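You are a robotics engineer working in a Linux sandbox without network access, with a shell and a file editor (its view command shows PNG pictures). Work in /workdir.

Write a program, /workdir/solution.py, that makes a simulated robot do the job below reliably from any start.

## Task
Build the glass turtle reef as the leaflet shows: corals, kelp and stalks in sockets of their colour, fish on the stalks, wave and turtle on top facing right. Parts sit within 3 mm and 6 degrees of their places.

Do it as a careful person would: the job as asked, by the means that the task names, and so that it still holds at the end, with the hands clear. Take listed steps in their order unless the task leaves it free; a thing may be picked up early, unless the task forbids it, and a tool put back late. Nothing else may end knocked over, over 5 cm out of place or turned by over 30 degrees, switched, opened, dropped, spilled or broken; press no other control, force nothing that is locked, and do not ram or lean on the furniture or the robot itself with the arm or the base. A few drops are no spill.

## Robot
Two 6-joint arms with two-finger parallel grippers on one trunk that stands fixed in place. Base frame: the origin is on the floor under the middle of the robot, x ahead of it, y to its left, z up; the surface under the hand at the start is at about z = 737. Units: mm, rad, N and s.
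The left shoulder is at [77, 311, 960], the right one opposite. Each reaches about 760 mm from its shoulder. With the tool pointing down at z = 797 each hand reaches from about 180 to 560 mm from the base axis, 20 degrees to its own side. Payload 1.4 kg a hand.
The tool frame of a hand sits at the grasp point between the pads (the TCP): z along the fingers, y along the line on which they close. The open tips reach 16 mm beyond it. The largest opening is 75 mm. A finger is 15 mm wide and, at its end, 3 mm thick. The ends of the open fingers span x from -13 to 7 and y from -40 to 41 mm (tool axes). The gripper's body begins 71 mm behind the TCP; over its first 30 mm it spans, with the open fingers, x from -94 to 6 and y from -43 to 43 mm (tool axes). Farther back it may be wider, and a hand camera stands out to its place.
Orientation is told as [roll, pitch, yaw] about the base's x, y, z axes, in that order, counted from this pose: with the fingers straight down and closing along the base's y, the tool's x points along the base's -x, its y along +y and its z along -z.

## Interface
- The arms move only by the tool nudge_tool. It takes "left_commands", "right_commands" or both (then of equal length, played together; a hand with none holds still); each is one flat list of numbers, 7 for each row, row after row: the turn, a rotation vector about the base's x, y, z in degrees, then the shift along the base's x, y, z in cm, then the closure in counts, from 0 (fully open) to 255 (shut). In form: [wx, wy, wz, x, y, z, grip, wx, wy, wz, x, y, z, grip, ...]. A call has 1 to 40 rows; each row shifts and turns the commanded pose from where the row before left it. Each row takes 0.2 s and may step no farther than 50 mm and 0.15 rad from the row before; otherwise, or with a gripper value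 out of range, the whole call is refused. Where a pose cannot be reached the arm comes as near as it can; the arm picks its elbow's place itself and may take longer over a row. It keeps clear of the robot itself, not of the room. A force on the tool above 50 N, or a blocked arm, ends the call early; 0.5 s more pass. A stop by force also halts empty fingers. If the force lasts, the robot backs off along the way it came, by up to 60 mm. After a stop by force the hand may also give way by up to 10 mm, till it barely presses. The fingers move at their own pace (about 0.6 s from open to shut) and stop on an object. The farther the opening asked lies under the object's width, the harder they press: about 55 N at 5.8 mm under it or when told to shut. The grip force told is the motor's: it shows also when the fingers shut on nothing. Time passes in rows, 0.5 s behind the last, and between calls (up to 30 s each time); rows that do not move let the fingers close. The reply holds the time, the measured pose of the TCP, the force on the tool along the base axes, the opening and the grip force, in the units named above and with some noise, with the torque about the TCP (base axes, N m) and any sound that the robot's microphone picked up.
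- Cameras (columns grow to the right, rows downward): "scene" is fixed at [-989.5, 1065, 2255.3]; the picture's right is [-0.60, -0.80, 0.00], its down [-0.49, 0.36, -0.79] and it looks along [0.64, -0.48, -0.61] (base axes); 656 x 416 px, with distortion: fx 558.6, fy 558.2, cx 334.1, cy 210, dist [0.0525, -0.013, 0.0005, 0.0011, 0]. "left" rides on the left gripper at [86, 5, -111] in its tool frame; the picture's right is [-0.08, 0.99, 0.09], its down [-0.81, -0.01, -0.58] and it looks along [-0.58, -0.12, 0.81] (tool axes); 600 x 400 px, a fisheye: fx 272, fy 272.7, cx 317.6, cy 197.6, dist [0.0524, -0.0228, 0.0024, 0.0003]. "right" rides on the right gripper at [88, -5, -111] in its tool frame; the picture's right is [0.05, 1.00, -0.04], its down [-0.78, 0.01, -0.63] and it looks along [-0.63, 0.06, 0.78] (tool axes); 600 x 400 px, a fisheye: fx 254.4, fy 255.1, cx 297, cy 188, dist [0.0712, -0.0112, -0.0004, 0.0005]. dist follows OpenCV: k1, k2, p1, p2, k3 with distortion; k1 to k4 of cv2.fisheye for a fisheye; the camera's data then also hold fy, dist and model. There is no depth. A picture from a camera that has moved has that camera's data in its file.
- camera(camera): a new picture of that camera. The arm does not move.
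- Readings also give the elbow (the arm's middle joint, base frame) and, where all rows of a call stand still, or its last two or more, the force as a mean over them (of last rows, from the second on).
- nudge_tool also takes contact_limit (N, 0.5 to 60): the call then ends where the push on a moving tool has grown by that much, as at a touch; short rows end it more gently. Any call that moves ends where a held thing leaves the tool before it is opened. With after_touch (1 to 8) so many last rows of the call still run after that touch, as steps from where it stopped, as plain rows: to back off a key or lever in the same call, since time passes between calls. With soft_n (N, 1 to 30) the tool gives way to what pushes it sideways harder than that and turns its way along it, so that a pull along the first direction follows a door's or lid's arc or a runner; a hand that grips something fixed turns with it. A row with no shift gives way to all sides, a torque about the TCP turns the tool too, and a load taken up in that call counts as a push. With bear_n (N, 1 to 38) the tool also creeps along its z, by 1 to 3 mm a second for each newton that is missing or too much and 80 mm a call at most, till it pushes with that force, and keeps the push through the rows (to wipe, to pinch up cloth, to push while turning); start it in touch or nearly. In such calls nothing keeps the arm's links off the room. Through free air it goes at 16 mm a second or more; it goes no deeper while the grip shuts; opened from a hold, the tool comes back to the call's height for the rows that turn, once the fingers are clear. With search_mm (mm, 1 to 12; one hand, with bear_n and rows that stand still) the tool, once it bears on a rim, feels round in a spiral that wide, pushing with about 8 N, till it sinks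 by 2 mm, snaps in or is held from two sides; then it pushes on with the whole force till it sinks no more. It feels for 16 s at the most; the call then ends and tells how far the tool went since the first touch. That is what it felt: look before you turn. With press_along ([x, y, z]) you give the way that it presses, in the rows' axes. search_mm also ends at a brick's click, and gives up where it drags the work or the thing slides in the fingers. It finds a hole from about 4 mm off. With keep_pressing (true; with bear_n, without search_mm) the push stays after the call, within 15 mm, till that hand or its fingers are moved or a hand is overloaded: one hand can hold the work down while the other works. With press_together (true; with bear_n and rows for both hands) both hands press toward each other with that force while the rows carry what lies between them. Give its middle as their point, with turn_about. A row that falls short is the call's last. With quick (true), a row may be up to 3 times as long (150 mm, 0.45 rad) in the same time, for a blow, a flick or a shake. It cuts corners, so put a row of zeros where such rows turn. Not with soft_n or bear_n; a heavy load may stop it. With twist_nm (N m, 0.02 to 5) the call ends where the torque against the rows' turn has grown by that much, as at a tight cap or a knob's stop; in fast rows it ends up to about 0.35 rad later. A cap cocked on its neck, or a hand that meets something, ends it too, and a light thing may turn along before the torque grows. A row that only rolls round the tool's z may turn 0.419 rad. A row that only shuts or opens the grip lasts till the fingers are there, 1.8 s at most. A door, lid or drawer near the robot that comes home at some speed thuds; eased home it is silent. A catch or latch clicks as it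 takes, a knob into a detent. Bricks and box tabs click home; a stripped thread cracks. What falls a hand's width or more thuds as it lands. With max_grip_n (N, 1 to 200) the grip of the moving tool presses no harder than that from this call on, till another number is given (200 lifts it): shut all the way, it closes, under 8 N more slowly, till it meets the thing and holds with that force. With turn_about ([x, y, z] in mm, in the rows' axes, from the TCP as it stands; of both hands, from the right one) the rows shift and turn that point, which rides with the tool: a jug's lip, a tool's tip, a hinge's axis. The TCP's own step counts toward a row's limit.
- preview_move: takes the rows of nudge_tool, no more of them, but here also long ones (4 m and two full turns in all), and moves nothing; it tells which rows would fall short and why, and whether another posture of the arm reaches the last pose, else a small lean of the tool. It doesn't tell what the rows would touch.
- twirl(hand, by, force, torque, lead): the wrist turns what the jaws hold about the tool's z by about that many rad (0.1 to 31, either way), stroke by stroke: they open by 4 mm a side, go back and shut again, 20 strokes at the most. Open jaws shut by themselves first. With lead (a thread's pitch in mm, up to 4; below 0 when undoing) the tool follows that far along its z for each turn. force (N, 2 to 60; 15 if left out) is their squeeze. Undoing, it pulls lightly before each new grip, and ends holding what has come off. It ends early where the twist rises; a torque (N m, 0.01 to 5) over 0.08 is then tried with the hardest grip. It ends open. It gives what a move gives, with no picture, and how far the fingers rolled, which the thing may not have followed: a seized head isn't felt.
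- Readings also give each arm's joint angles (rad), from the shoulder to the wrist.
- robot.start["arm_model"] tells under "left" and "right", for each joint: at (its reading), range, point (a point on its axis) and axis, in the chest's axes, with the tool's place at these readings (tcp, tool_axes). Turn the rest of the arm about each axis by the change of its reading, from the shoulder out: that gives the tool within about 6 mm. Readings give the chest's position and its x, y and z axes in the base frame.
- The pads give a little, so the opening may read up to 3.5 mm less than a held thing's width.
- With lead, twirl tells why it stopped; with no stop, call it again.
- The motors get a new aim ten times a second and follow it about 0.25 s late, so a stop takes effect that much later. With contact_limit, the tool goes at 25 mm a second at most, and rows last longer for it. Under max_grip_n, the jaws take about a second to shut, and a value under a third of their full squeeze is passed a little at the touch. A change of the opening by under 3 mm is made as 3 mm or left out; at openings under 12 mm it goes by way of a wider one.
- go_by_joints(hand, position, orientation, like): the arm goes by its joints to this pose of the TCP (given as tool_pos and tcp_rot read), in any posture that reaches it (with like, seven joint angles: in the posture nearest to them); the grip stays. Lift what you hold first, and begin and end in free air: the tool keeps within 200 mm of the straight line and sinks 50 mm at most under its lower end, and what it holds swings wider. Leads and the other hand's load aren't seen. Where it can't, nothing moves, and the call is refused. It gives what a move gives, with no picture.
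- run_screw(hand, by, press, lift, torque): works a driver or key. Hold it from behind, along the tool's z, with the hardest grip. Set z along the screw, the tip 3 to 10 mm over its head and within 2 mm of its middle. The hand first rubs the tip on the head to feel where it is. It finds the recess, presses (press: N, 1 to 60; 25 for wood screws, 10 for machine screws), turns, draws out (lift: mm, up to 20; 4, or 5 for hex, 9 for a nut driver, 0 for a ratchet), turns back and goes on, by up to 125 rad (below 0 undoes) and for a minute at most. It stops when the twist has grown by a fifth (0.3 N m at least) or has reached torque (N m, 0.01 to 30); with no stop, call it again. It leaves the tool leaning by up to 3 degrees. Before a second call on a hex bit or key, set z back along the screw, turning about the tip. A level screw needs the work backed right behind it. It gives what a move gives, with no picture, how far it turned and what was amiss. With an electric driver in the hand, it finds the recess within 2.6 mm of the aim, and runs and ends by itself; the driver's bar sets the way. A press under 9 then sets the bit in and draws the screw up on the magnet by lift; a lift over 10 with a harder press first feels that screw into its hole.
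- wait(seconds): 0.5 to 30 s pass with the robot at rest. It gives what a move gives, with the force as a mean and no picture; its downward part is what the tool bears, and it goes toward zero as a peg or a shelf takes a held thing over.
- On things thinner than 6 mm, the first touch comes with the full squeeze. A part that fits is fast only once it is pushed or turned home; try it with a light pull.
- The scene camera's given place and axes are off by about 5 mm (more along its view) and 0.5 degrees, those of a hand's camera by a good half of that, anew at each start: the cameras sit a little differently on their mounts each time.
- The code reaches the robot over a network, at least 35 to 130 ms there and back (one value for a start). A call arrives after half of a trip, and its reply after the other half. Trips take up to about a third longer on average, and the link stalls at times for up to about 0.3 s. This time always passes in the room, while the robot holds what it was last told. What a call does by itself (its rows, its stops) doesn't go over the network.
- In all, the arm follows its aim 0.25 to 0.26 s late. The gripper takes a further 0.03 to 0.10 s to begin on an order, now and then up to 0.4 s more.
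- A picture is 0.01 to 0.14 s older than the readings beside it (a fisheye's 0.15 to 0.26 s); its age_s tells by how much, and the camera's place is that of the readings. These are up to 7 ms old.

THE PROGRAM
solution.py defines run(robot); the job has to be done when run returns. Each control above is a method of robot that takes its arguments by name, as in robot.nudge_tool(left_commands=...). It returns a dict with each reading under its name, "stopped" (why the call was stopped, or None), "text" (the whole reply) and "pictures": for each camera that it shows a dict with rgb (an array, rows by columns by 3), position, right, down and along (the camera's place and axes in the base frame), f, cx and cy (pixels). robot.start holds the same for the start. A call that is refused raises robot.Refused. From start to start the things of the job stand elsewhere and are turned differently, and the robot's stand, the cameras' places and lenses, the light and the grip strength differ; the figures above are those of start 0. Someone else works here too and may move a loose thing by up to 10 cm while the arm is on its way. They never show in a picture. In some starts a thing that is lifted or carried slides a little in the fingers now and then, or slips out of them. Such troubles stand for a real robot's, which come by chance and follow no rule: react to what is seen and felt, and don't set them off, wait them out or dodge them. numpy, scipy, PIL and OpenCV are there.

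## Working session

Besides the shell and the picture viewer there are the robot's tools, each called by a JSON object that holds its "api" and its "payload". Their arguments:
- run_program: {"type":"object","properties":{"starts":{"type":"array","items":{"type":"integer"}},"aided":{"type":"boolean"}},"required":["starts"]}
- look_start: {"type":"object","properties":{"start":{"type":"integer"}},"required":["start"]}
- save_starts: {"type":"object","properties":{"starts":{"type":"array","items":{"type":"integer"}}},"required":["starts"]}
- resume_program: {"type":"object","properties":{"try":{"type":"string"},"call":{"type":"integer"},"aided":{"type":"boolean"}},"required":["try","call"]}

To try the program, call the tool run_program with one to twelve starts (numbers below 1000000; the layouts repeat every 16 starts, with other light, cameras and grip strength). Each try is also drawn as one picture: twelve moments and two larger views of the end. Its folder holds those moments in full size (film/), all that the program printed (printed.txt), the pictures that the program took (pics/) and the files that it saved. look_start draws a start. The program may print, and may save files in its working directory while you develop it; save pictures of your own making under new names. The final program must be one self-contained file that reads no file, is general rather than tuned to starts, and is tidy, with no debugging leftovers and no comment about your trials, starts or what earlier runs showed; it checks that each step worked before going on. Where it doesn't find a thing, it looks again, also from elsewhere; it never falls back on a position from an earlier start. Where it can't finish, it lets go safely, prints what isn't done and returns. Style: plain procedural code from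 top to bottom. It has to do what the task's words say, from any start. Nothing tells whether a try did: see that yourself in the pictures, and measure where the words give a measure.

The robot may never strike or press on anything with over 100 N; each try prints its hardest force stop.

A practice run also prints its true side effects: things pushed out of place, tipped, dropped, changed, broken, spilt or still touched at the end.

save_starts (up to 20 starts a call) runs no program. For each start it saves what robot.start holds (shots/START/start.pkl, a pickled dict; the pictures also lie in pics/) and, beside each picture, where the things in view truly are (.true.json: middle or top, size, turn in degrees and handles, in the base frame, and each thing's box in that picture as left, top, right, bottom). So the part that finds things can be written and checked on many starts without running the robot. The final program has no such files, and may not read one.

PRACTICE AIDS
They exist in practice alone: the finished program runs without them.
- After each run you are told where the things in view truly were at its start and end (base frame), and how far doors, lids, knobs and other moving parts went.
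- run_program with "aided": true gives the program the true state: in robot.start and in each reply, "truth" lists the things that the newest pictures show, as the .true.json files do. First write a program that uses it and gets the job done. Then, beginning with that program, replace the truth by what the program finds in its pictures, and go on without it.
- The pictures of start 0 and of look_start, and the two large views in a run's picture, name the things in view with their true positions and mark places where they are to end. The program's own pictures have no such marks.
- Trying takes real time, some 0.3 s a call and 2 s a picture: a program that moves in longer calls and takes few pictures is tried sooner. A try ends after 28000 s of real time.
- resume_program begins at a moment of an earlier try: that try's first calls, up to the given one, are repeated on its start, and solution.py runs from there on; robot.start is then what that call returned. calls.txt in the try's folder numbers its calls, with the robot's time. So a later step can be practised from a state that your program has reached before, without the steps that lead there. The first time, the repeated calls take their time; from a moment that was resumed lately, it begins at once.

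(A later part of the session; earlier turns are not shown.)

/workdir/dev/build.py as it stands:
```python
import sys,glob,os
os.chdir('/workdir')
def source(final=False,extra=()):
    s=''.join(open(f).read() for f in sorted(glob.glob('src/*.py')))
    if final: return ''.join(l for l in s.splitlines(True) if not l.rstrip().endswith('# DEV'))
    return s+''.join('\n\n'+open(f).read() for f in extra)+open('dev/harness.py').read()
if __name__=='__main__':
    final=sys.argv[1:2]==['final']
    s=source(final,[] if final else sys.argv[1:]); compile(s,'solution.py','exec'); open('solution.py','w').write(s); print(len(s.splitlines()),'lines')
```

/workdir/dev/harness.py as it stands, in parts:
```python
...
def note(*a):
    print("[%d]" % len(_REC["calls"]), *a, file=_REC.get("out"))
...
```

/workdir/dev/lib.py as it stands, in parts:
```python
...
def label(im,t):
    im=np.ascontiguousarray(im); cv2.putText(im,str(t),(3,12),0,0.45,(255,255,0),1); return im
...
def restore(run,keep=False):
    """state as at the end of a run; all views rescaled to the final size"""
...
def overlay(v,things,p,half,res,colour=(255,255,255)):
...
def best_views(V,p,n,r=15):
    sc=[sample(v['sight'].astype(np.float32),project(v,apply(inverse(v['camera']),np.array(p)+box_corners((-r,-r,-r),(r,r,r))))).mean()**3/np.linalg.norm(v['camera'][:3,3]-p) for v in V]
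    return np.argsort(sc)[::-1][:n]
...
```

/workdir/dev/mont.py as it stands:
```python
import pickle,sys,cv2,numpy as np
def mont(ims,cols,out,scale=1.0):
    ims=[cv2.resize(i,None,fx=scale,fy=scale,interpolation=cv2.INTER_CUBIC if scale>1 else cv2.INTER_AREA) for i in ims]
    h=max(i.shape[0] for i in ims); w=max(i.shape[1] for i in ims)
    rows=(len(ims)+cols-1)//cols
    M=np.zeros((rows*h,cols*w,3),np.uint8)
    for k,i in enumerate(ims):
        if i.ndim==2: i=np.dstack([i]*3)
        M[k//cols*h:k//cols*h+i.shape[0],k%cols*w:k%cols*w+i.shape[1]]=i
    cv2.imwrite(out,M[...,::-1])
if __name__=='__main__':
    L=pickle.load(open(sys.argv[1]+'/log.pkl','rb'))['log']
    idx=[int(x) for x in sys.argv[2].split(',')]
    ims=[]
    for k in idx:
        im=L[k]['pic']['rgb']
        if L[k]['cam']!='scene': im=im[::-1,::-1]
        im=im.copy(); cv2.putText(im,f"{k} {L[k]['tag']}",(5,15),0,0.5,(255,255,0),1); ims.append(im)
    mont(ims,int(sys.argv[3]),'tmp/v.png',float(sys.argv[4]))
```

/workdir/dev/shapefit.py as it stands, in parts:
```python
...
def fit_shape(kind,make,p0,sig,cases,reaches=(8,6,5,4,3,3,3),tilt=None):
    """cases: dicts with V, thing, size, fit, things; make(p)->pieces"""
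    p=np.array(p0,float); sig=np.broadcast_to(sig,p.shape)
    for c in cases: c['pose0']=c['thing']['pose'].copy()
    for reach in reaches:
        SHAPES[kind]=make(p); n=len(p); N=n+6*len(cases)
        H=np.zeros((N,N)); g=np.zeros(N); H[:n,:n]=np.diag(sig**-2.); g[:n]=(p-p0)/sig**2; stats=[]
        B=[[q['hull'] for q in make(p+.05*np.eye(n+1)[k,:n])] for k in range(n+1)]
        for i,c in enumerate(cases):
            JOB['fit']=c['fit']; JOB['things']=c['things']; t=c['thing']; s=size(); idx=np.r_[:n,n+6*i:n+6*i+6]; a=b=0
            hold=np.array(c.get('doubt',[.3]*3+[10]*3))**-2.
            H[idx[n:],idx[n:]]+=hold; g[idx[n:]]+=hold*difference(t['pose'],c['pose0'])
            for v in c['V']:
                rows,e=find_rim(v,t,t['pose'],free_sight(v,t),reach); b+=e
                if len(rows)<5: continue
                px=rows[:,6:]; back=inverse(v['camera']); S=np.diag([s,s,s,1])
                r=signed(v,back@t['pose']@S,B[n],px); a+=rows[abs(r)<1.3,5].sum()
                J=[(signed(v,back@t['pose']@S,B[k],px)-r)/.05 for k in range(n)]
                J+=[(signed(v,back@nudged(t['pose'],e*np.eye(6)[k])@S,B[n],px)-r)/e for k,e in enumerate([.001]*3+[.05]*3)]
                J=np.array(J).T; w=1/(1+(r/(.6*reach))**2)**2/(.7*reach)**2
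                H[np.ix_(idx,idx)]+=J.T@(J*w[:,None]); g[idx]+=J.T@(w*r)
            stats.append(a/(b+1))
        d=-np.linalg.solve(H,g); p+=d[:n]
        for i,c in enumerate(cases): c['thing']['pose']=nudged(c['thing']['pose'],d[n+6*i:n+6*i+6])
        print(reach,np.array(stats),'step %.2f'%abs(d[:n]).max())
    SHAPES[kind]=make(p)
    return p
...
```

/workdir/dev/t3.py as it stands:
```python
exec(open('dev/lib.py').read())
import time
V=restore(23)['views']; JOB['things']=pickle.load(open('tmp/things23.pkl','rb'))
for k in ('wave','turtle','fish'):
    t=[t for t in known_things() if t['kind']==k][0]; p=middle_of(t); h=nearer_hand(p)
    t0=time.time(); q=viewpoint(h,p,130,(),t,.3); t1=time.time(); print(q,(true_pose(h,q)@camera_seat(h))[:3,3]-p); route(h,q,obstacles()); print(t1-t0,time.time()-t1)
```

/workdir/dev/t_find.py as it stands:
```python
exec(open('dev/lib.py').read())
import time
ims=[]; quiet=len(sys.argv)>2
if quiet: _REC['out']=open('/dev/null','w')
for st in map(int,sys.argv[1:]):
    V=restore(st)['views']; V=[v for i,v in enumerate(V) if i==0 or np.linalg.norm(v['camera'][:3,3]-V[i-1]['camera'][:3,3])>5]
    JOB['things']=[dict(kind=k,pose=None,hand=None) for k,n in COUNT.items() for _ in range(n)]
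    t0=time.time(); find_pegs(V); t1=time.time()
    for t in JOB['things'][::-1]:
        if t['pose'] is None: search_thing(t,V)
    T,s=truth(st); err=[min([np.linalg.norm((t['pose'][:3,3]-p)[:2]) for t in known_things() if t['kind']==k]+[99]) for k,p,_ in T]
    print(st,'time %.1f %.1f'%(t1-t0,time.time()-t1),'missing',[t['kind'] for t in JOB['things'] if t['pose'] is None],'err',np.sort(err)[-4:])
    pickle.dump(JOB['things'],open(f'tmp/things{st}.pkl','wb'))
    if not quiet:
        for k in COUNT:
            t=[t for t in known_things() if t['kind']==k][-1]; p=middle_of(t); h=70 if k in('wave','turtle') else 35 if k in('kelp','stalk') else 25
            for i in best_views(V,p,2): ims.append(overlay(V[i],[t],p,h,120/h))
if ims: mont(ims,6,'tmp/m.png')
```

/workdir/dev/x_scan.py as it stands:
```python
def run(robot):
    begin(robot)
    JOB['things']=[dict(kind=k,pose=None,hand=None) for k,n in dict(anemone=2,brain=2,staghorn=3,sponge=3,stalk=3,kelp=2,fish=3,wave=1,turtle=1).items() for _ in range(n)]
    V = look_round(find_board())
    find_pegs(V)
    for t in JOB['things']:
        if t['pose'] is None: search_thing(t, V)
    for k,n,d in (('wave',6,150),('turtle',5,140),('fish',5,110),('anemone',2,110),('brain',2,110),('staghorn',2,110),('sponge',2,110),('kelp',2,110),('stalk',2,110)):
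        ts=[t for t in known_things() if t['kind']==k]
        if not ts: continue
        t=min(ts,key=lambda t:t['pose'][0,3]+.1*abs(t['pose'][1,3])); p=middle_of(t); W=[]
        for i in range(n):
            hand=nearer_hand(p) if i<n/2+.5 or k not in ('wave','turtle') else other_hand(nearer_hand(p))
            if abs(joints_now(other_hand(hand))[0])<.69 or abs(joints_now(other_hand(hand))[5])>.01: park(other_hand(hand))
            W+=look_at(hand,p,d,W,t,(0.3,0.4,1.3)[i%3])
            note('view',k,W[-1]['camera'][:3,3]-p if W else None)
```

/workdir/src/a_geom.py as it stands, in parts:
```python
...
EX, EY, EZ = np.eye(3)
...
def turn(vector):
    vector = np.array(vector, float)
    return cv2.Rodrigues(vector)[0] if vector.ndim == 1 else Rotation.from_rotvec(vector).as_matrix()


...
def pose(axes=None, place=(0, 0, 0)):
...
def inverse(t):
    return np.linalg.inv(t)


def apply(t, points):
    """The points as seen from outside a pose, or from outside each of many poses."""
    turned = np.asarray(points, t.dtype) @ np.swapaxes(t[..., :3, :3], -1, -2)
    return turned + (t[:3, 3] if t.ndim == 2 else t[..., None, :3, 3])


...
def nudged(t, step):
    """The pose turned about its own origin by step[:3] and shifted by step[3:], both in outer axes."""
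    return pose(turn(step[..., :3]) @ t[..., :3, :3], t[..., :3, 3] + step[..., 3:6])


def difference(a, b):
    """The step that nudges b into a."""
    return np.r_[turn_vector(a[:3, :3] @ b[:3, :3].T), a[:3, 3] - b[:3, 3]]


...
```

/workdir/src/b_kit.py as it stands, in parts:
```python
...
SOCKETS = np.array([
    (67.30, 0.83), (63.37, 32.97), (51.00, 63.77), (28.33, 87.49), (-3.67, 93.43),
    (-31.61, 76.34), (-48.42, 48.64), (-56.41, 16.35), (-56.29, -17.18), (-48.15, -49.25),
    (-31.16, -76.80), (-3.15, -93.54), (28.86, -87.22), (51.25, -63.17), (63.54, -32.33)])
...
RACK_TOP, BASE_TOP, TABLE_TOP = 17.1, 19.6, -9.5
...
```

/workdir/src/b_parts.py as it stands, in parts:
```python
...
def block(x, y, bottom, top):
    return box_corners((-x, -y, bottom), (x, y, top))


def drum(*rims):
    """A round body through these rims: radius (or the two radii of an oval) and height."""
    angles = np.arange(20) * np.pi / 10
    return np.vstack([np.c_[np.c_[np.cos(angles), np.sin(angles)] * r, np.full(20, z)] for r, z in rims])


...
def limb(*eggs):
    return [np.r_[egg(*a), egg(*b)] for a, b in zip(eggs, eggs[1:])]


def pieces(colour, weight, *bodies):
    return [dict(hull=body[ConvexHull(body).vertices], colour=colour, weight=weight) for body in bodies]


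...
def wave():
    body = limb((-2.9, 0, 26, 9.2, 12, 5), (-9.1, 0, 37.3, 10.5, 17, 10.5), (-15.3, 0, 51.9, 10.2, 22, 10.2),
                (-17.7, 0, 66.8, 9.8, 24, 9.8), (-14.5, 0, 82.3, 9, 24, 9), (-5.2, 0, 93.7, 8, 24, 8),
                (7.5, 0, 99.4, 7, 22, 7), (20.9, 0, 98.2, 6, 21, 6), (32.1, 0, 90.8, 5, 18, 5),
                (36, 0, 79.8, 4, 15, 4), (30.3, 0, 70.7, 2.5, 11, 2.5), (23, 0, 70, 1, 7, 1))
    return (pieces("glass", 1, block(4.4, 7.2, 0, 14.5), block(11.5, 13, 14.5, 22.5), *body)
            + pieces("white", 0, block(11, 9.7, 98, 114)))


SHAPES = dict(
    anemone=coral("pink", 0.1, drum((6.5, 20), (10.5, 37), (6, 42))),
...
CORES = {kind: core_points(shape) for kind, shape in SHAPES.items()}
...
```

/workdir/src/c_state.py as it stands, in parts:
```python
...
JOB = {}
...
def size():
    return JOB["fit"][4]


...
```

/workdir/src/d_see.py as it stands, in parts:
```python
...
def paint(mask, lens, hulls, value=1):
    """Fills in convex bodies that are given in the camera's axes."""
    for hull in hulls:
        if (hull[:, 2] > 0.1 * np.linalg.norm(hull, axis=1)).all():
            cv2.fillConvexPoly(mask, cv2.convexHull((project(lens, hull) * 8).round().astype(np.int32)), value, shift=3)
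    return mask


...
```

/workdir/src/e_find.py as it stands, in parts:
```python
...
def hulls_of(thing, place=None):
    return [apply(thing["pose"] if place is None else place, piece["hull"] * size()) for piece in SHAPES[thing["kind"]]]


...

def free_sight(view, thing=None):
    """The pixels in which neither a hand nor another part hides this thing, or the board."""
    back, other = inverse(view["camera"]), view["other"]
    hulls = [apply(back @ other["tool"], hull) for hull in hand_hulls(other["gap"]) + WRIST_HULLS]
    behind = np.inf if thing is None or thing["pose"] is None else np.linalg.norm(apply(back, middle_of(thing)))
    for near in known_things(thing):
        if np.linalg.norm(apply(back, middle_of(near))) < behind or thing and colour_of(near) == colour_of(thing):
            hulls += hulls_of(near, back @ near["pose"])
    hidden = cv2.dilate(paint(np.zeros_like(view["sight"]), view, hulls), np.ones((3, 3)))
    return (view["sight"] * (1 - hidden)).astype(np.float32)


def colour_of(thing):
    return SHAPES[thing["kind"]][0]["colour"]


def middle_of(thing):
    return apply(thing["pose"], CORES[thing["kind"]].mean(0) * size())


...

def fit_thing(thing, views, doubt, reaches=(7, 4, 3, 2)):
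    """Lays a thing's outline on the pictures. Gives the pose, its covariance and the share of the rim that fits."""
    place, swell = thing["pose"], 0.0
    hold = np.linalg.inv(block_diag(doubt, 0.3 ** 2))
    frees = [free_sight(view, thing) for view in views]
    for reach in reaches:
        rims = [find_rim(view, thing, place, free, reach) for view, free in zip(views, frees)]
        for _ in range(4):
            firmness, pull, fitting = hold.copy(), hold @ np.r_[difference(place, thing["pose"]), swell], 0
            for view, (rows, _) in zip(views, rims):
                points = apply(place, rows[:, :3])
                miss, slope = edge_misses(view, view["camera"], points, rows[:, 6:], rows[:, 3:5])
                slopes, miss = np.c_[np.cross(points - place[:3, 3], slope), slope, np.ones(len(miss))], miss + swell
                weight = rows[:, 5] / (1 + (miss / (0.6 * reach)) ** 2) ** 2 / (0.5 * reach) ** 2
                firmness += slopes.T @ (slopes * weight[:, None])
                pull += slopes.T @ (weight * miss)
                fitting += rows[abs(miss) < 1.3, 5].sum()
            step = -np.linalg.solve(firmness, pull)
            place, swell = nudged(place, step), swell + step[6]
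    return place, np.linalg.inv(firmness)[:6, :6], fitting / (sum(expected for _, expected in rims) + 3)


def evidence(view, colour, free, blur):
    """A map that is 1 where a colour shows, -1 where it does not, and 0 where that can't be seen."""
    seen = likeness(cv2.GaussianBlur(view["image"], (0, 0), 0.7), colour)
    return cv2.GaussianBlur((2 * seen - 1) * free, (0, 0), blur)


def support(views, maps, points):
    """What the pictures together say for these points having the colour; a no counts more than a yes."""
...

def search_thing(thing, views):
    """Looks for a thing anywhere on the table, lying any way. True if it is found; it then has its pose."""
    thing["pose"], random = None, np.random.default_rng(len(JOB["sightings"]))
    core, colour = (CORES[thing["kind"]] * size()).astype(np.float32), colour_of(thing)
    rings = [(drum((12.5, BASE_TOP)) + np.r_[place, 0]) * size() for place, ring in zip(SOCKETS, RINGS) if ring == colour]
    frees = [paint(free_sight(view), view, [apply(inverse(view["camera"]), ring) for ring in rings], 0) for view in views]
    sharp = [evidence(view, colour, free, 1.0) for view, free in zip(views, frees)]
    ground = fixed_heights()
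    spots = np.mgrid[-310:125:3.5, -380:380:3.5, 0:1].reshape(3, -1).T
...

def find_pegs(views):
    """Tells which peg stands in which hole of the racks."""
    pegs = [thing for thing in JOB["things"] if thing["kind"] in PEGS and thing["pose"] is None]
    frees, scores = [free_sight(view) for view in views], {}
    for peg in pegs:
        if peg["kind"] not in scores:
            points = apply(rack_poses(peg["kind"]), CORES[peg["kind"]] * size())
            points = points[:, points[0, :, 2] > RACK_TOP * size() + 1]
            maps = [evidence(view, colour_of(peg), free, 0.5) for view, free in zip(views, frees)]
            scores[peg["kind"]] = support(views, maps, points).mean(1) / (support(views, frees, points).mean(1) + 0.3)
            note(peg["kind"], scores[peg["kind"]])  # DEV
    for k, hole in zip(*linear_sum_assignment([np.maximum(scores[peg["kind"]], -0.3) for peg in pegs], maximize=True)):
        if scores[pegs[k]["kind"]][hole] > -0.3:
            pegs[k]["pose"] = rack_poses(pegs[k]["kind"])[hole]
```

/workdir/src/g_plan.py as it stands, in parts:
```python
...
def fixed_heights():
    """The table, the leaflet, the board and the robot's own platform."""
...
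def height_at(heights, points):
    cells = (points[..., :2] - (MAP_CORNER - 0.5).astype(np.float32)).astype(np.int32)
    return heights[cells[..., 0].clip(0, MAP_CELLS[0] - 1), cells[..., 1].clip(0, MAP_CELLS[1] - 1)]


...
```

View /workdir/tmp/m.png

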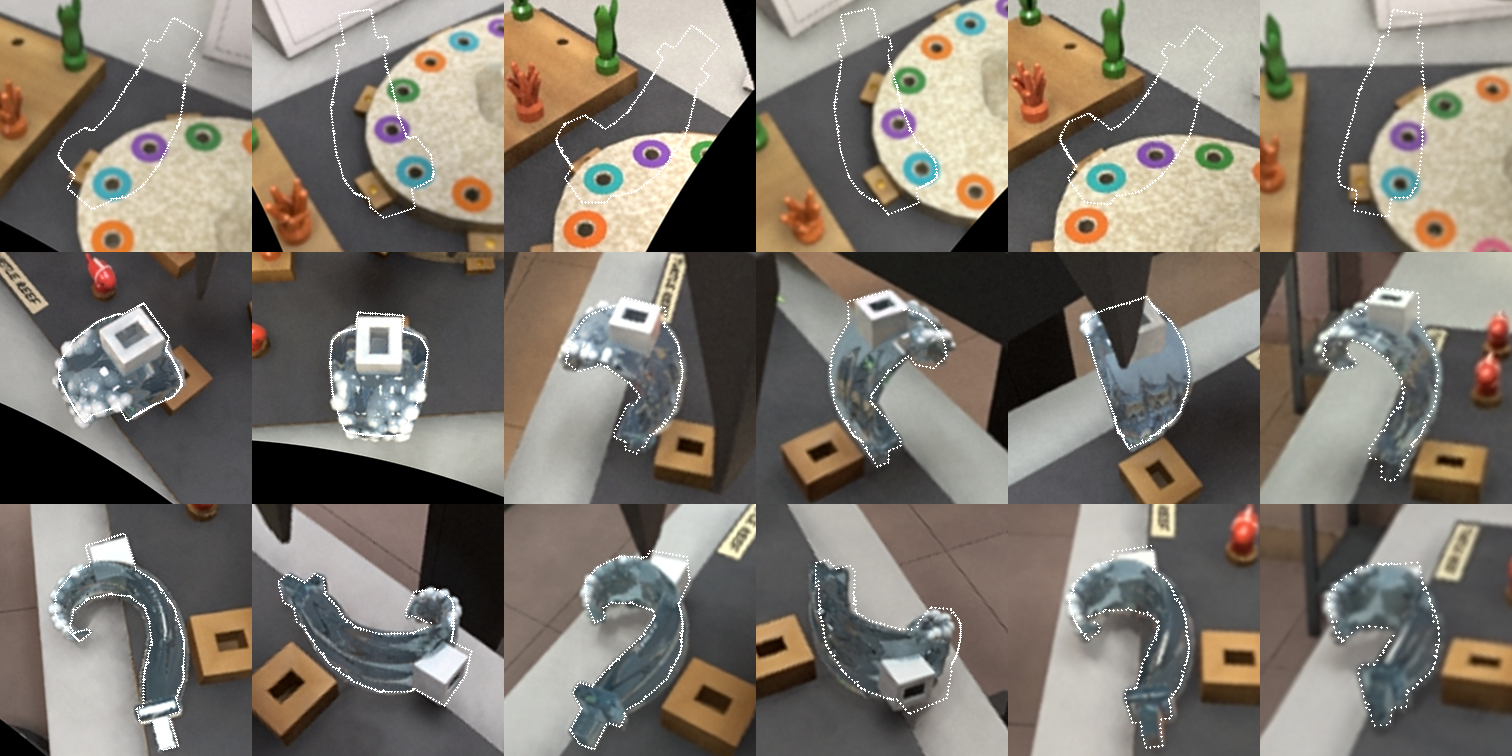

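```bash
cd /workdir; python3 - <<'EOF'
s=open('/workdir/src/b_parts.py').read()
a=s.index('    body = limb((-2.9'); b=s.index('SHAPES = dict(')
s=s[:a]+'''    body = limb((-2.6, 0, 23.6, 8.7, 11.5, 4), (-7.9, 0, 34.6, 10, 15, 10), (-15.1, 0, 50, 8.6, 20, 8.6),
                (-16.7, 0, 64.1, 7.5, 21.5, 7.5), (-14.4, 0, 76.4, 6.2, 23, 6.2), (-5.3, 0, 89.1, 5, 23.5, 5),
                (6.3, 0, 94.5, 4.7, 22.3, 4.7), (20.5, 0, 94.3, 4, 20.3, 4), (31.2, 0, 88.2, 4, 16.5, 4),
                (34.7, 0, 78.3, 3, 14.5, 3), (30.3, 0, 68.5, 1.5, 10, 1.5), (23.2, 0, 68.7, 1, 4, 1))
    return (pieces("glass", 1, block(4.2, 7.2, 0, 15), block(10.3, 11.7, 15, 21.8), *body)
            + pieces("white", 0, block(11, 9.7, 94, 112)))


'''+s[b:]
open('/workdir/src/b_parts.py','w').write(s)
s=open('/workdir/src/e_find.py').read()
a=s.index('def search_thing'); b=s.index('def find_pegs')
s=s[:a]+'''def lay_on(core, blob, axes):
    """From each of many turns, the nearest pose in which a part's core and a cloud of points cover each other."""
    poses = pose(axes, blob.mean(0) - axes @ core.mean(0))
    for _ in range(10):
        local = apply(inverse(poses).astype(np.float32), blob)
        squares = (local ** 2).sum(2)[..., None] - 2 * local @ core.T + (core ** 2).sum(1)
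        a = np.concatenate([core[squares.argmin(2)], np.tile(core, (len(poses), 1, 1))], 1)
        b = np.concatenate([np.tile(blob, (len(poses), 1, 1)), blob[squares.argmin(1)]], 1)
        u, _, v = np.linalg.svd((b - b.mean(1, keepdims=True)).swapaxes(1, 2) @ a)
        u[..., 2] *= np.linalg.det(u @ v)[:, None]
        poses = pose(u @ v, b.mean(1) - (u @ v @ a.mean(1)[..., None])[..., 0])
    return poses


def search_thing(thing, views):
    """Looks for a thing anywhere on the table, lying any way. True if it is found; it then has its pose."""
    thing["pose"], random = None, np.random.default_rng(len(JOB["sightings"]))
    core, colour = (CORES[thing["kind"]] * size()).astype(np.float32), colour_of(thing)
    centre = pose(None, core.mean(0))
    core = core - core.mean(0)
    radius = np.linalg.norm(core, axis=1).max()
    rings = [(drum((12.5, BASE_TOP)) + np.r_[place, 0]) * size() for place in SOCKETS]
    frees = [paint(free_sight(view), view, [apply(inverse(view["camera"]), ring) for ring in rings], 0) for view in views]
    maps = [evidence(view, colour, free, 0.6 + core.std() / 15) for view, free in zip(views, frees)]
    ground, pitch = fixed_heights(), 3.0 + radius // 45
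    spots = np.moveaxis(np.mgrid[-320:125:pitch, -380:380:pitch, 3:1.7 * radius + 12:1.5 * pitch], 0, -1)
    floor = height_at(ground, spots)
    spots[..., 2] += floor
    votes = np.maximum(support(views, maps, spots) - 1, 0) * (floor < 50)
    for _ in range(3):
        mass = ndimage.gaussian_filter(votes, 0.5 * core.std() / pitch, mode="constant")
        close = np.linalg.norm(spots - spots.reshape(-1, 3)[mass.argmax()], axis=-1) < 1.7 * radius
        if (votes[close] > 0).sum() < 5:
            break
        blob = random.choice(spots[close], 80, p=np.float64(votes[close]) / np.float64(votes[close]).sum())
        votes[close] = 0
        poses = lay_on(core, blob, Rotation.random(250, random).as_matrix())
        for keep, stride in ((250, 0.1), (60, 0.06), (15, 0.03)):
            poses, scores = poses[:keep], np.full(keep, -np.inf)
            for k in range(int(130 / np.sqrt(keep))):
                tried = nudged(poses, (k > 0) * stride * random.normal(size=(keep, 6)) * np.repeat([1, core.std()], 3))
                points = apply(tried.astype(np.float32), core)
                score = np.where(points[..., 2] > height_at(ground, points), support(views, maps, points), -2).mean(1)
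                poses[score > scores], scores = tried[score > scores], np.maximum(score, scores)
            poses = poses[np.argsort(-scores)]
        thing["pose"] = poses[0] @ inverse(centre)
        thing["pose"], doubt, share = fit_thing(thing, views, np.diag([0.3] * 3 + [10] * 3) ** 2, (7, 5, 4, 3, 3, 2))
        note("search", thing["kind"], blob.mean(0), "score %.1f share %.2f" % (scores.max(), share), thing["pose"][:3, 3], "up", thing["pose"][:3, 2], "x", thing["pose"][:3, 0])  # DEV
        if share > 0.3 and scores.max() > 0:
            return True
    thing["pose"] = None
    return False


'''+s[b:]
open('/workdir/src/e_find.py','w').write(s)
EOF
cat > dev/t_wave.py <<'EOF'
exec(open('dev/lib.py').read())
import time
ims=[]
for st in (16,17,18,19,20,21,22,23,24,25,26,28,30):
    V=restore(st)['views']; V=[v for i,v in enumerate(V) if i>1 and np.linalg.norm(v['camera'][:3,3]-V[i-1]['camera'][:3,3])>5]
    t=dict(kind='wave',pose=None,hand=None); JOB['things']=[t]; t0=time.time(); print(st,end=' ')
    if search_thing(t,V):
        for i in best_views(V,middle_of(t),2,35): ims.append(label(overlay(V[i],[t],middle_of(t),72,1.3),st))
print(time.time()-t0)
mont(ims,8,'tmp/m.png')
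EOF
rm tmp/m.png; python3 dev/t_wave.py
```

```text
16 [0] search wave [-113.65   57.25   25.58] score 1.9 share 0.24 [-144.8    30.99   -8.14] up [0.55 0.65 0.52] x [-0.39  0.75 -0.53]
[0] search wave [ -43.75 -139.5     9.07] score -2.3 share 0.03 [  20.69 -151.69  -24.48] up [-0.98 -0.13  0.15] x [-0.18  0.23 -0.96]
17 [0] search wave [-161.4    22.35   23.99] score 4.3 share 0.59 [-137.05  -21.03   14.95] up [-0.58  0.81  0.11] x [-0.81 -0.55 -0.18]
18 [0] search wave [-211.    141.15   58.66] score 1.8 share 0.25 [-234.31  149.74   -1.43] up [ 0.32 -0.2   0.92] x [0.35 0.93 0.09]
[0] search wave [ -88.   -167.15    8.85] score -2.1 share 0.09 [ -78.26 -223.06  -20.37] up [0.12 0.98 0.14] x [-0.15  0.16 -0.98]
19 [0] search wave [-111.3    26.5    30.41] score 1.5 share 0.48 [-80.74 -12.92  20.11] up [-0.72  0.69  0.09] x [-0.7  -0.71 -0.05]
20 [0] search wave [-152.9   140.9    48.54] score 4.3 share 0.37 [-152.15  135.75  121.69] up [-0.02 -0.01 -1.  ] x [ 0.2   0.98 -0.02]
21 [0] search wave [-217.65   16.15   20.19] score 2.7 share 0.51 [-273.62   14.5    -1.01] up [0.94 0.18 0.28] x [-0.11  0.96 -0.27]
22 [0] search wave [-224.5  110.8    9.7] score 4.3 share 0.65 [-279.93   79.3     0.66] up [0.84 0.52 0.13] x [-0.48  0.84 -0.23]
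23 [0] search wave [-188.4    88.2    61.37] score -0.1 share 0.18 [-186.09  102.51    3.51] up [ 0.05 -0.29  0.95] x [-0.88  0.44  0.18]
24 [0] search wave [-209.4    32.6    46.65] score 4.3 share 0.55 [-206.49   32.94   -9.76] up [-0.06  0.01  1.  ] x [-0.9   0.43 -0.06]
25 [0] search wave [-110.4   103.4    22.73] score 3.2 share 0.51 [-133.79  150.82   13.41] up [ 0.59 -0.8   0.14] x [ 0.81  0.57 -0.15]
26 [0] search wave [-200.85   90.45   26.21] score 4.3 share 0.51 [-199.06   33.58   14.29] up [-0.13  0.98  0.12] x [-0.98 -0.11 -0.15]
28 [0] search wave [-214.7   125.2    43.51] score 2.5 share 0.19 [-231.52   93.48   99.31] up [ 0.23  0.42 -0.88] x [-0.94  0.33 -0.09]
[0] search wave [ -88.   -165.35    8.7 ] score -2.4 share 0.07 [-140.89 -191.21   81.16] up [ 0.44  0.06 -0.9 ] x [-0.08  1.    0.03]
30 [0] search wave [-144.55    0.8    24.98] score 2.3 share 0.54 [-181.3   -25.57   14.65] up [0.7  0.71 0.11] x [-0.69  0.7  -0.17]
0.6965048313140869
```

View /workdir/tmp/m.png

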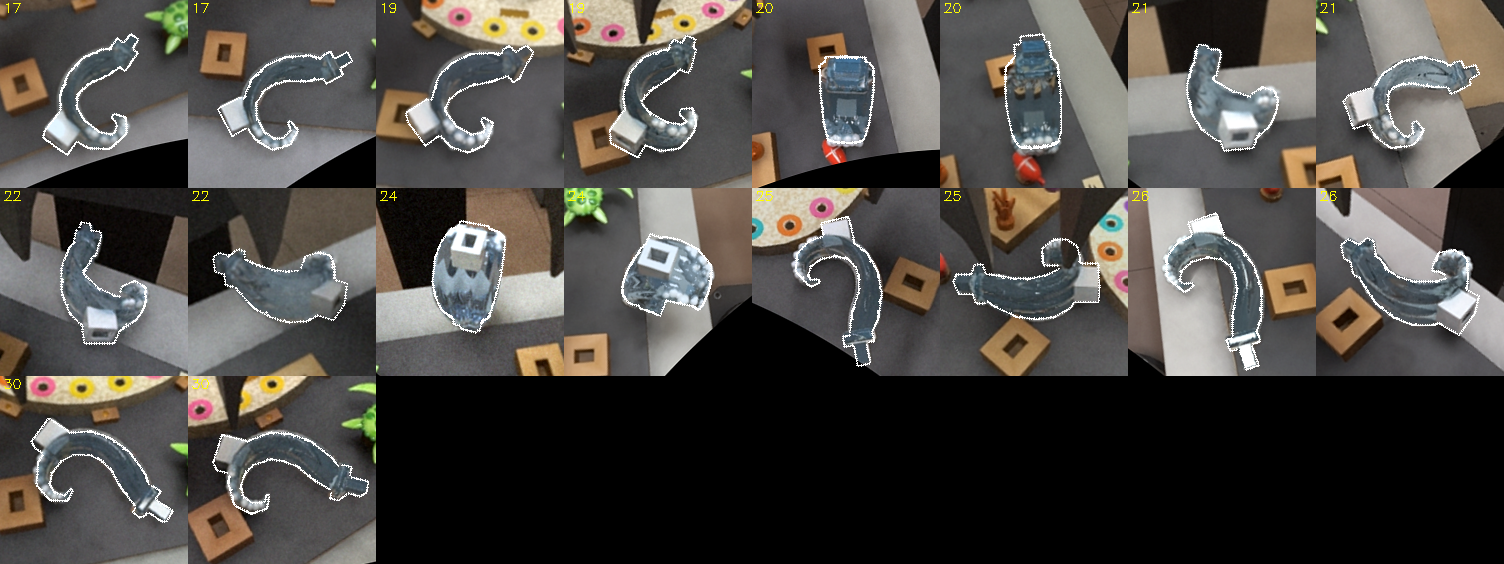

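```bash
cd /workdir; python3 - <<'EOF'
s=open('/workdir/src/e_find.py').read()
a=s.index('        poses = lay_on(core, blob, Rot'); b=s.index('    thing["pose"] = None\n    return False')
s=s[:a]+'''        faces = Rotation.create_group("O").as_matrix()
        resting = pose(np.vstack([turn(EZ * yaw) @ faces for yaw in np.arange(6) * np.pi / 12]), blob.mean(0))
        corners = apply(resting, np.vstack(hulls_of(thing, inverse(centre))))
        resting[:, 2, 3] -= (corners[..., 2] - height_at(ground, corners)).min(1)
        poses = np.r_[resting, lay_on(core, blob, Rotation.random(150, random).as_matrix())]
        for keep, stride in ((len(poses), 0.1), (80, 0.06), (40, 0.03)):
            poses, scores = poses[:keep], np.full(keep, -np.inf)
            for k in range(int(170 / np.sqrt(keep))):
                steps = random.normal(size=(keep, 6)) * np.r_[0.4, 0.4, 1, np.array([2, 2, 0.7]) * core.std()]
                tried = nudged(poses, (k > 0) * stride * steps)
                points = apply(tried.astype(np.float32), core)
                score = np.where(points[..., 2] > height_at(ground, points), support(views, maps, points), -2).mean(1)
                poses[score > scores], scores = tried[score > scores], np.maximum(score, scores)
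            poses, scores = poses[np.argsort(-scores)], -np.sort(-scores)
        fits = []
        while len(poses) and len(fits) < 5 and scores[0] > -1:
            fits.append(fit_thing(thing, poses[0] @ inverse(centre), views, np.diag([0.3] * 3 + [10] * 3) ** 2,
                                  (9, 7, 5, 4, 3, 2)))
            unlike = (poses[:, :3, :3] * poses[0, :3, :3]).sum((1, 2)) < 2.8
            note("   guess %.1f %.2f" % (scores[0], fits[-1][2]), fits[-1][0][:3, 2])  # DEV
            poses, scores = poses[unlike], scores[unlike]
        place, _, share = max(fits, key=lambda fit: fit[2], default=(None, None, 0))
        note("search", thing["kind"], blob.mean(0), "share %.2f" % share, *([] if place is None else [place[:3, 3], "up", place[:3, 2], "x", place[:3, 0]]))  # DEV
        if share > 0.25:
            thing["pose"] = place
            return True
'''+s[b:].replace('    thing["pose"] = None\n    return False','    return False',1)
s=s.replace("def fit_thing(thing, views, doubt,","def fit_thing(thing, guess, views, doubt,")
s=s.replace('place, swell = thing["pose"], 0.0','place, swell = guess, 0.0').replace('difference(place, thing["pose"]), swell','difference(place, guess), swell')
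s=s.replace("frees = [free_sight(view, thing) for view in views]","frees = [free_sight(view, thing, guess) for view in views]")
s=s.replace("def free_sight(view, thing=None):","def free_sight(view, thing=None, place=None):").replace("hides this thing, or the board","hides a thing at this place, or the board")
s=s.replace('''np.inf if thing is None or thing["pose"] is None else np.linalg.norm(apply(back, middle_of(thing)))''','''np.linalg.norm(middle_of(thing, back @ place)) if thing else np.inf''')
s=s.replace('''def middle_of(thing):
    return apply(thing["pose"], CORES''','''def middle_of(thing, place=None):
    return apply(thing["pose"] if place is None else place, CORES''')
open('/workdir/src/e_find.py','w').write(s)
s=open('/workdir/dev/shapefit.py').read()
s=s.replace("free_sight(v,t)","free_sight(v,t,t['pose'])")
open('/workdir/dev/shapefit.py','w').write(s)
EOF
python3 dev/t_wave.py | grep -v "^\[0\]    guess" | sed 's/.0.    guess.*//' | cut -c1-150
```

```text
16 
[0] search wave [-113.65   57.25   25.58] share 0.47 [-154.47   28.26   14.43] up [0.69 0.71 0.11] x [-0.7   0.7  -0.12]
17 
[0] search wave [-161.4    22.35   23.99] share 0.59 [-137.03  -21.01   14.75] up [-0.58  0.81  0.11] x [-0.81 -0.55 -0.18]
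18 
[0] search wave [-211.    141.15   58.66] share 0.54 [-214.06  137.07  -10.87] up [0.03 0.02 1.  ] x [ 0.73  0.69 -0.03]
19 
[0] search wave [-111.3    26.5    30.41] share 0.48 [-80.64 -12.78  20.15] up [-0.72  0.69  0.09] x [-0.7  -0.72 -0.05]
20 
[0] search wave [-152.9   140.9    48.54] share 0.44 [-155.03  131.47  111.6 ] up [ 0.02  0.1  -0.99] x [0.22 0.97 0.1 ]
21 
[0] search wave [-217.65   16.15   20.19] share 0.51 [-273.7    14.66   -1.  ] up [0.94 0.18 0.28] x [-0.11  0.96 -0.27]
22 
[0] search wave [-224.5  110.8    9.7] share 0.64 [-280.1    79.45    0.49] up [0.85 0.52 0.13] x [-0.48  0.85 -0.23]
23 
[0] search wave [-188.4    88.2    61.37] share 0.36 [-185.75   88.55    0.17] up [ 0.05 -0.01  1.  ] x [-1.    0.07  0.05]
24 
[0] search wave [-209.4    32.6    46.65] share 0.55 [-206.45   32.88   -9.65] up [-0.06  0.02  1.  ] x [-0.9   0.43 -0.06]
25 
[0] search wave [-110.4   103.4    22.73] share 0.51 [-133.74  150.56   13.46] up [ 0.59 -0.8   0.14] x [ 0.81  0.57 -0.16]
26 
[0] search wave [-200.85   90.45   26.21] share 0.52 [-199.07   33.58   14.33] up [-0.13  0.98  0.12] x [-0.98 -0.11 -0.15]
28 
[0] search wave [-214.7   125.2    43.51] share 0.44 [-213.6   124.37  -11.97] up [-0.03 -0.02  1.  ] x [-0.42 -0.91 -0.03]
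30 
[0] search wave [-144.55    0.8    24.98] share 0.54 [-181.34  -25.67   14.75] up [0.69 0.71 0.11] x [-0.7   0.7  -0.16]
1.6340162754058838
```

```bash
cd /workdir; python3 dev/t_find.py 17 23 22; python3 dev/t3.py; python3 dev/build.py dev/x_scan.py
```

```text
17 time 0.4 8.6 missing ['stalk'] err [ 1.47  1.5   9.33 99.  ]
23 time 0.4 7.4 missing [] err [ 1.67  1.74  1.79 10.65]
22 time 0.3 8.7 missing ['staghorn'] err [ 1.72  1.87  5.91 99.  ]
[ 0.5   0.39  2.47 -0.48  0.69  0.9 ] [-46.04 -98.36  71.69]
[0] route right 0 1.6 16 [5 5]
0.20672297477722168 0.06504082679748535
[ 0.17  0.14  2.53  0.24  0.82 -0.71] [ -11.43 -113.86   62.13]
[0] route right 0 1.3 13 [5 5]
0.16550040245056152 0.05780506134033203
[-0.32  0.56  2.12  1.34  0.75 -1.87] [   3.24 -121.41   55.1 ]
[0] route right 0 1.8 18 [5 5]
0.16945624351501465 0.06644010543823242
1194 lines
```

{"api": "run_program", "payload": {"starts": [39,27,29]}}

```text
start 39: the program ran to its end; ended at 231 s after 74 calls; force stops 0; side effects: none; picture: runs/011_start39/film.png
truly, at the start (base frame, mm): brain coral middle [439.0, -411.0, 774.0], turned 47.0 degrees; anemone middle [308.0, -387.0, 776.0], turned -118.0 degrees; tube sponge middle [518.0, 16.0, 778.0], turned -25.0 degrees; fish stalk middle [373.0, -399.0, 785.0], turned 175.0 degrees; staghorn coral middle [387.0, 40.0, 779.0], turned -65.0 degrees; kelp frond middle [471.0, 127.0, 790.0], turned 51.0 degrees; tube sponge middle [452.0, 27.0, 778.0], turned -33.0 degrees; fish stalk middle [392.0, -300.0, 785.0], turned -159.0 degrees; staghorn coral middle [405.0, 139.0, 779.0], turned -108.0 degrees; kelp frond middle [382.0, -350.0, 790.0], turned 82.0 degrees; tube sponge middle [396.0, 90.0, 778.0], turned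 -140.0 degrees; fish stalk middle [308.0, -271.0, 782.0], turned -78.0 degrees; staghorn coral middle [461.0, 78.0, 779.0], turned 105.0 degrees; anemone middle [536.0, 115.0, 776.0], turned 70.0 degrees; brain coral middle [457.0, -313.0, 774.0], turned -133.0 degrees; little fish middle [332.0, 140.0, 771.0], turned -100.0 degrees
truly, at the end (base frame, mm): brain coral middle [439.0, -411.0, 774.0], turned 47.0 degrees; anemone middle [308.0, -387.0, 776.0], turned -118.0 degrees; tube sponge middle [518.0, 16.0, 778.0], turned -25.0 degrees; fish stalk middle [373.0, -399.0, 785.0], turned 175.0 degrees; staghorn coral middle [387.0, 40.0, 779.0], turned -65.0 degrees; kelp frond middle [471.0, 127.0, 790.0], turned 51.0 degrees; tube sponge middle [452.0, 27.0, 778.0], turned -33.0 degrees; fish stalk middle [392.0, -300.0, 785.0], turned -159.0 degrees; staghorn coral middle [405.0, 139.0, 779.0], turned -108.0 degrees; kelp frond middle [382.0, -350.0, 790.0], turned 82.0 degrees; tube sponge middle [396.0, 90.0, 778.0], turned -140.0 degrees; fish stalk middle [308.0, -271.0, 782.0], turned -78.0 degrees; staghorn coral middle [461.0, 78.0, 779.0], turned 105.0 degrees; anemone middle [536.0, 115.0, 776.0], turned 70.0 degrees; brain coral middle [457.0, -313.0, 774.0], turned -133.0 degrees; little fish middle [332.0, 140.0, 771.0], turned -100.0 degrees

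start 27: the program ran to its end; ended at 222 s after 75 calls; force stops 0; side effects: none; picture: runs/011_start27/film.png
truly, at the start (base frame, mm): brain coral middle [354.0, 212.0, 787.0], turned 118.0 degrees; anemone middle [488.0, 166.0, 789.0], turned 23.0 degrees; tube sponge middle [419.0, 264.0, 791.0], turned -170.0 degrees; fish stalk middle [435.0, -264.0, 797.0], turned 179.0 degrees; staghorn coral middle [498.0, -163.0, 792.0], turned -177.0 degrees; kelp frond middle [353.0, 262.0, 802.0], turned 9.0 degrees; tube sponge middle [422.0, 164.0, 791.0], turned 160.0 degrees; fish stalk middle [446.0, -142.0, 794.0], turned 115.0 degrees; staghorn coral middle [420.0, 214.0, 792.0], turned -67.0 degrees; kelp frond middle [433.0, -215.0, 802.0], turned 37.0 degrees; tube sponge middle [356.0, 162.0, 791.0], turned 58.0 degrees; fish stalk middle [366.0, -167.0, 797.0], turned -67.0 degrees; staghorn coral middle [485.0, 266.0, 792.0], turned -107.0 degrees; anemone middle [501.0, -262.0, 789.0], turned -48.0 degrees; brain coral middle [369.0, -266.0, 787.0], turned 97.0 degrees; little fish middle [283.0, 247.0, 783.0], turned -88.0 degrees
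truly, at the end (base frame, mm): brain coral middle [355.0, 212.0, 787.0], turned 118.0 degrees; anemone middle [488.0, 166.0, 789.0], turned 23.0 degrees; tube sponge middle [419.0, 263.0, 791.0], turned -170.0 degrees; fish stalk middle [435.0, -265.0, 797.0], turned 179.0 degrees; staghorn coral middle [498.0, -164.0, 792.0], turned -177.0 degrees; kelp frond middle [354.0, 261.0, 802.0], turned 9.0 degrees; tube sponge middle [422.0, 163.0, 791.0], turned 160.0 degrees; fish stalk middle [447.0, -143.0, 794.0], turned 115.0 degrees; staghorn coral middle [420.0, 213.0, 792.0], turned -68.0 degrees; kelp frond middle [434.0, -215.0, 802.0], turned 37.0 degrees; tube sponge middle [357.0, 162.0, 791.0], turned 58.0 degrees; fish stalk middle [367.0, -167.0, 797.0], turned -67.0 degrees; staghorn coral middle [485.0, 265.0, 792.0], turned -107.0 degrees; anemone middle [501.0, -263.0, 789.0], turned -48.0 degrees; brain coral middle [369.0, -267.0, 787.0], turned 97.0 degrees; little fish middle [284.0, 247.0, 783.0], turned -88.0 degrees

start 29: the program crashed; ended at 14 s after 9 calls; force stops 0; side effects: none; picture: runs/011_start29/film.png
truly, at the start (base frame, mm): brain coral middle [365.0, -241.0, 786.0], turned 16.0 degrees; anemone middle [461.0, 211.0, 788.0], turned -102.0 degrees; tube sponge middle [326.0, 199.0, 790.0], turned -4.0 degrees; fish stalk middle [432.0, -235.0, 796.0], turned 166.0 degrees; staghorn coral middle [452.0, 314.0, 791.0], turned 12.0 degrees; kelp frond middle [394.0, 205.0, 802.0], turned -112.0 degrees; tube sponge middle [317.0, 302.0, 790.0], turned -28.0 degrees; fish stalk middle [423.0, -132.0, 796.0], turned 137.0 degrees; staghorn coral middle [384.0, 308.0, 791.0], turned -119.0 degrees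; kelp frond middle [491.0, -127.0, 802.0], turned 5.0 degrees; tube sponge middle [428.0, -184.0, 790.0], turned -70.0 degrees; fish stalk middle [332.0, -132.0, 794.0], turned 82.0 degrees; staghorn coral middle [500.0, -229.0, 791.0], turned 108.0 degrees; anemone middle [389.0, 256.0, 788.0], turned 138.0 degrees; brain coral middle [321.0, 251.0, 786.0], turned -156.0 degrees; little fish middle [246.0, 283.0, 782.0], turned -85.0 degrees
truly, at the end (base frame, mm): brain coral middle [365.0, -241.0, 786.0], turned 16.0 degrees; anemone middle [461.0, 211.0, 788.0], turned -102.0 degrees; tube sponge middle [326.0, 199.0, 790.0], turned -4.0 degrees; fish stalk middle [432.0, -235.0, 796.0], turned 166.0 degrees; staghorn coral middle [452.0, 314.0, 791.0], turned 12.0 degrees; kelp frond middle [394.0, 205.0, 802.0], turned -112.0 degrees; tube sponge middle [317.0, 302.0, 790.0], turned -28.0 degrees; fish stalk middle [423.0, -132.0, 796.0], turned 137.0 degrees; staghorn coral middle [384.0, 308.0, 791.0], turned -119.0 degrees; kelp frond middle [491.0, -127.0, 802.0], turned 5.0 degrees; tube sponge middle [428.0, -184.0, 790.0], turned -70.0 degrees; fish stalk middle [332.0, -132.0, 794.0], turned 82.0 degrees; staghorn coral middle [500.0, -229.0, 791.0], turned 108.0 degrees; anemone middle [389.0, 256.0, 788.0], turned 138.0 degrees; brain coral middle [321.0, 251.0, 786.0], turned -156.0 degrees; little fish middle [246.0, 283.0, 782.0], turned -85.0 degrees
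Traceback (most recent call last):
  File "solution.py", line 1189, in run
    try: _run(_Rec(robot))
         ~~~~^^^^^^^^^^^^^
  File "solution.py", line 1149, in run
    V = look_round(find_board())
  File "solution.py", line 1139, in look_round
    seat_camera(hand, own)
    ~~~~~~~~~~~^^^^^^^^^^^
  File "solution.py", line 627, in seat_camera
    miss, slopes, step = np.concatenate(misses) - bloom, np.vstack(slopes), np.zeros(4)
                         ~~~~~~~~~~~~~~^^^^^^^^
ValueError: need at least one array to concatenate
```

```bash
cd /workdir; cut -c1-330 runs/011_start29/notes.txt | head -8; grep -E "search|seat|real|NOT|reach|None" runs/011_start27/notes.txt | cut -c1-260; grep -E "search|seat|real|NOT|reach|None" runs/011_start39/notes.txt | cut -c1-260; grep look runs/011_start39/notes.txt | tail -22
```

```text
[1]  move left 15 at [-229.74  311.48  118.51] lag [ 153.68 -110.45  134.19] 21.8 F [0.3, 0.1, 0.9] gap 19.8 0.0  {'left hand out of reach, approached as far as the arm can': "row 1 (row 1: the arm would meet the robot's body; short by 23.0 mm and 0.035 rad)"}
[2]  move right 15 at [-229.64 -314.8   118.61] lag [153.58 113.75 134.09] 21.9 F [0.3, 0.2, -0.7] gap 19.4 0.0  {'right hand out of reach, approached as far as the arm can': "row 1 (row 1: the arm would meet the robot's body; short by 23.0 mm and 0.035 rad)"}
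[3] look left 227/402 S [  3.08   1.29  -6.77  99.34 -29.1  -13.93] 
[4] look right 117/246 S [ 1.98 -0.42 -0.35  4.04 18.43 -5.87] 
[4] route right 30 13.7 12 [0 5]
[5]  move right 12 at [-192.23 -327.72  103.16] lag [  43.26 -174.61  193.53] 54.5 F [-0.9, 0.3, -0.1] gap 19.4 0.0  {'right hand out of reach, approached as far as the arm can': "row 1 (row 1: the arm would meet the robot's body; short by 23.0 mm and 0.087 rad)"}
[5] route left 30 14.9 49 [0 5]
[6]  move left 40 at [-134.67  288.76  108.44] lag [142.87 -89.6  249.55] 34.8 F [0.0, 0.6, -0.6] gap 59.8 0.0  {'left hand out of reach, approached as far as the arm can': "row 1 (row 1: the arm would meet the robot's body; short by 21.0 mm and 0.052 rad)"}
[1]  move left 14 at [-225.36  311.65  120.47] lag [ 149.28 -110.75  132.19] 22.8 F [0.7, -0.1, 0.1] gap 19.7 0.0  {'left hand out of reach, approached as far as the arm can': "row 1 (row 1: the arm would meet the robot's body; short by 24.0 mm and 0.035 rad)"
[2]  move right 15 at [-231.54 -313.3   116.13] lag [155.48 112.15 136.59] 21.5 F [-2.0, 1.0, 0.1] gap 20.0 0.1  {'right hand out of reach, approached as far as the arm can': "row 1 (row 1: the arm would meet the robot's body; short by 21.0 mm and 0.035 rad)"}
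[3] look left 69/332 S [-0. -0. -0.  0.  0. -0.] NOT LOCATED
[4] look right 65/305 S [-0.  0.  0.  0.  0.  0.] NOT LOCATED
[8] look right 119/363 S [-0.  0.  0. -0.  0. -0.] NOT LOCATED
[9]  move right 6 at [-211.74 -323.71  166.78] lag [-7.43  9.41 -3.72] 2.7 F [-0.1, -0.1, -0.5] gap 20.0 0.0  {'right hand out of reach, approached as far as the arm can': "row 3 (row 3: the arm would meet the robot's body; short by 11.0 mm and 0.035 rad)"}
[10] look right 96/403 S [-0.  0. -0.  0.  0.  0.] NOT LOCATED
[19] seat left [-0.86  2.87 -2.26] kin [-0.39  2.98 -2.19] bloom 0.48 254 0.38
[28] seat right [-0.9  -3.11 -4.17] kin [ 1.78 -3.48  0.02] bloom 0.61 256 0.35
[28] search stalk [  15.44 -141.84   58.63] share 0.00
[28] search fish [-88.59 209.43  12.84] share 0.62 [-86.8  209.62  26.29] up [-0.2  -0.22 -0.95] x [ 0.09 -0.97  0.21]
[28] search fish [-134.49  246.14   15.42] share 0.57 [-136.06  248.93    8.86] up [-0.02 -0.01  1.  ] x [-0.01  1.    0.01]
[28] search fish [-136.14 -181.21   19.43] share 0.52 [-133.18 -184.38    8.52] up [-0.12 -0.47  0.87] x [ 0.26 -0.87 -0.43]
[28] search wave [-194.7   198.4    21.98] share 0.25 [-172.39  171.58   44.33] up [-0.7   0.57 -0.43] x [-0.56 -0.07  0.82]
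[28] search turtle [-144.    -72.25   28.73] share 0.23 [-156.28  -69.71   18.14] up [ 0.69 -0.1   0.72] x [-0.65 -0.51  0.56]
[44]  move right 40 at [ 71.2   64.45 304.48] lag [-173.29 -232.94 -227.94] 41.0 F [0.0, -0.3, -1.0] gap 35.1 0.1  {'right hand out of reach, approached as far as the arm can': "row 18 (row 18: the arm can't take that pose from this posture; short by 13.0 mm a
[44] view fish None
[68] look left 32/113 S [ 0. -0. -0.  0.  0. -0.] NOT LOCATED
[75] real 910 s cpu 33 s
[13] seat left [-1.01  4.01 -2.84] kin [ 0.52  4.38 -1.62] bloom 0.57 241 0.44
[22] seat right [ 1.96 -1.26 -4.97] kin [ 3.45 -2.36 -2.94] bloom 0.40 267 0.49
[22] search staghorn [-137.49  252.44   18.04] share 0.65 [-139.15  242.48   32.96] up [ 0.16  0.36 -0.92] x [-0.91  0.41 -0.01]
[22] search staghorn [-134.94 -188.71   18.75] share 0.63 [-140.88 -177.98   32.47] up [ 0.32 -0.67 -0.67] x [-0.88 -0.47  0.05]
[22] search staghorn [-137.75  180.02   19.89] share 0.58 [-132.61  188.7     0.45] up [-0.27 -0.55  0.79] x [-0.91  0.42 -0.02]
[22] search stalk [ -88.06 -151.36   30.9 ] share 0.94 [ -87.34 -152.29   63.22] up [ 0.01 -0.   -1.  ] x [0.41 0.91 0.  ]
[22] search wave [-185.75   87.75   74.57] share 0.36 [-179.38   88.41    2.  ] up [-0.05 -0.    1.  ] x [-1.    0.06 -0.05]
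[22] search turtle [-142.25  -75.8    27.52] share 0.59 [-147.07  -71.17    7.42] up [ 0.03 -0.01  1.  ] x [ 0.02 -1.   -0.01]
[63] look left 6/142 S [ 0.  0. -0.  0.  0. -0.] NOT LOCATED
[74] real 219 s cpu 26 s
[24] look right 280/379  [-0.08 -0.14 -0.06 -0.23 -1.12  1.09] 
[26] look right 241/342  [-0.06 -0.    0.26 -2.31 -0.08  0.23] 
[28] look right 173/247  [ 0.08  0.01 -0.23  1.08 -0.08 -0.75] 
[30] look right 314/413  [ 0.22 -0.16  0.06 -0.12 -0.19 -0.51] 
[33] look left 409/483  [ 0.02 -0.03 -0.16 -0.93 -0.15  0.54] 
[35] look left 366/443  [-0.14 -0.09  0.   -0.07 -0.26  0.48] 
[38] look right 202/295  [ 0.1  -0.38  0.12  0.2   0.81  0.65] 
[40] look right 271/396  [ 0.24 -0.16 -0.25  1.63 -0.06  0.3 ] 
[42] look right 307/344  [-0.06  0.03 -0.07  0.03 -0.86  0.21] 
[46] look left 142/209  [ 0.09  0.06 -0.14 -1.15 -0.2  -0.26] 
[48] look left 238/416  [ 0.06  0.04 -0.08  0.52  0.58 -0.36] 
[52] look right 115/222  [ 0.02 -0.13  0.01  0.07 -0.19 -0.13] 
[54] look right 166/256  [ 0.07  0.   -0.21  0.68 -0.55  0.15] 
[56] look right 133/204  [ 0.03  0.07 -0.01  0.32  0.92  0.06] 
[58] look right 248/296  [-0.    0.08  0.04 -0.71 -0.61 -0.6 ] 
[60] look right 195/264  [ 0.08 -0.26  0.07  0.73 -0.47  0.09] 
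[63] look left 6/142 S [ 0.  0. -0.  0.  0. -0.] NOT LOCATED
[65] look left 101/245  [-0.42 -0.23 -0.17  1.59 -1.46  2.55] 
[68] look right 126/178  [-0.   -0.14  0.02 -0.26  0.43 -0.36] 
[70] look right 180/270  [ 0.06 -0.05 -0.08  0.68 -0.31  0.53] 
[72] look right 203/307  [ 0.07 -0.02  0.06  0.93  0.4   0.52] 
[74] look right 152/246  [ 0.03 -0.03 -0.01  0.15 -0.12  0.24] 
```

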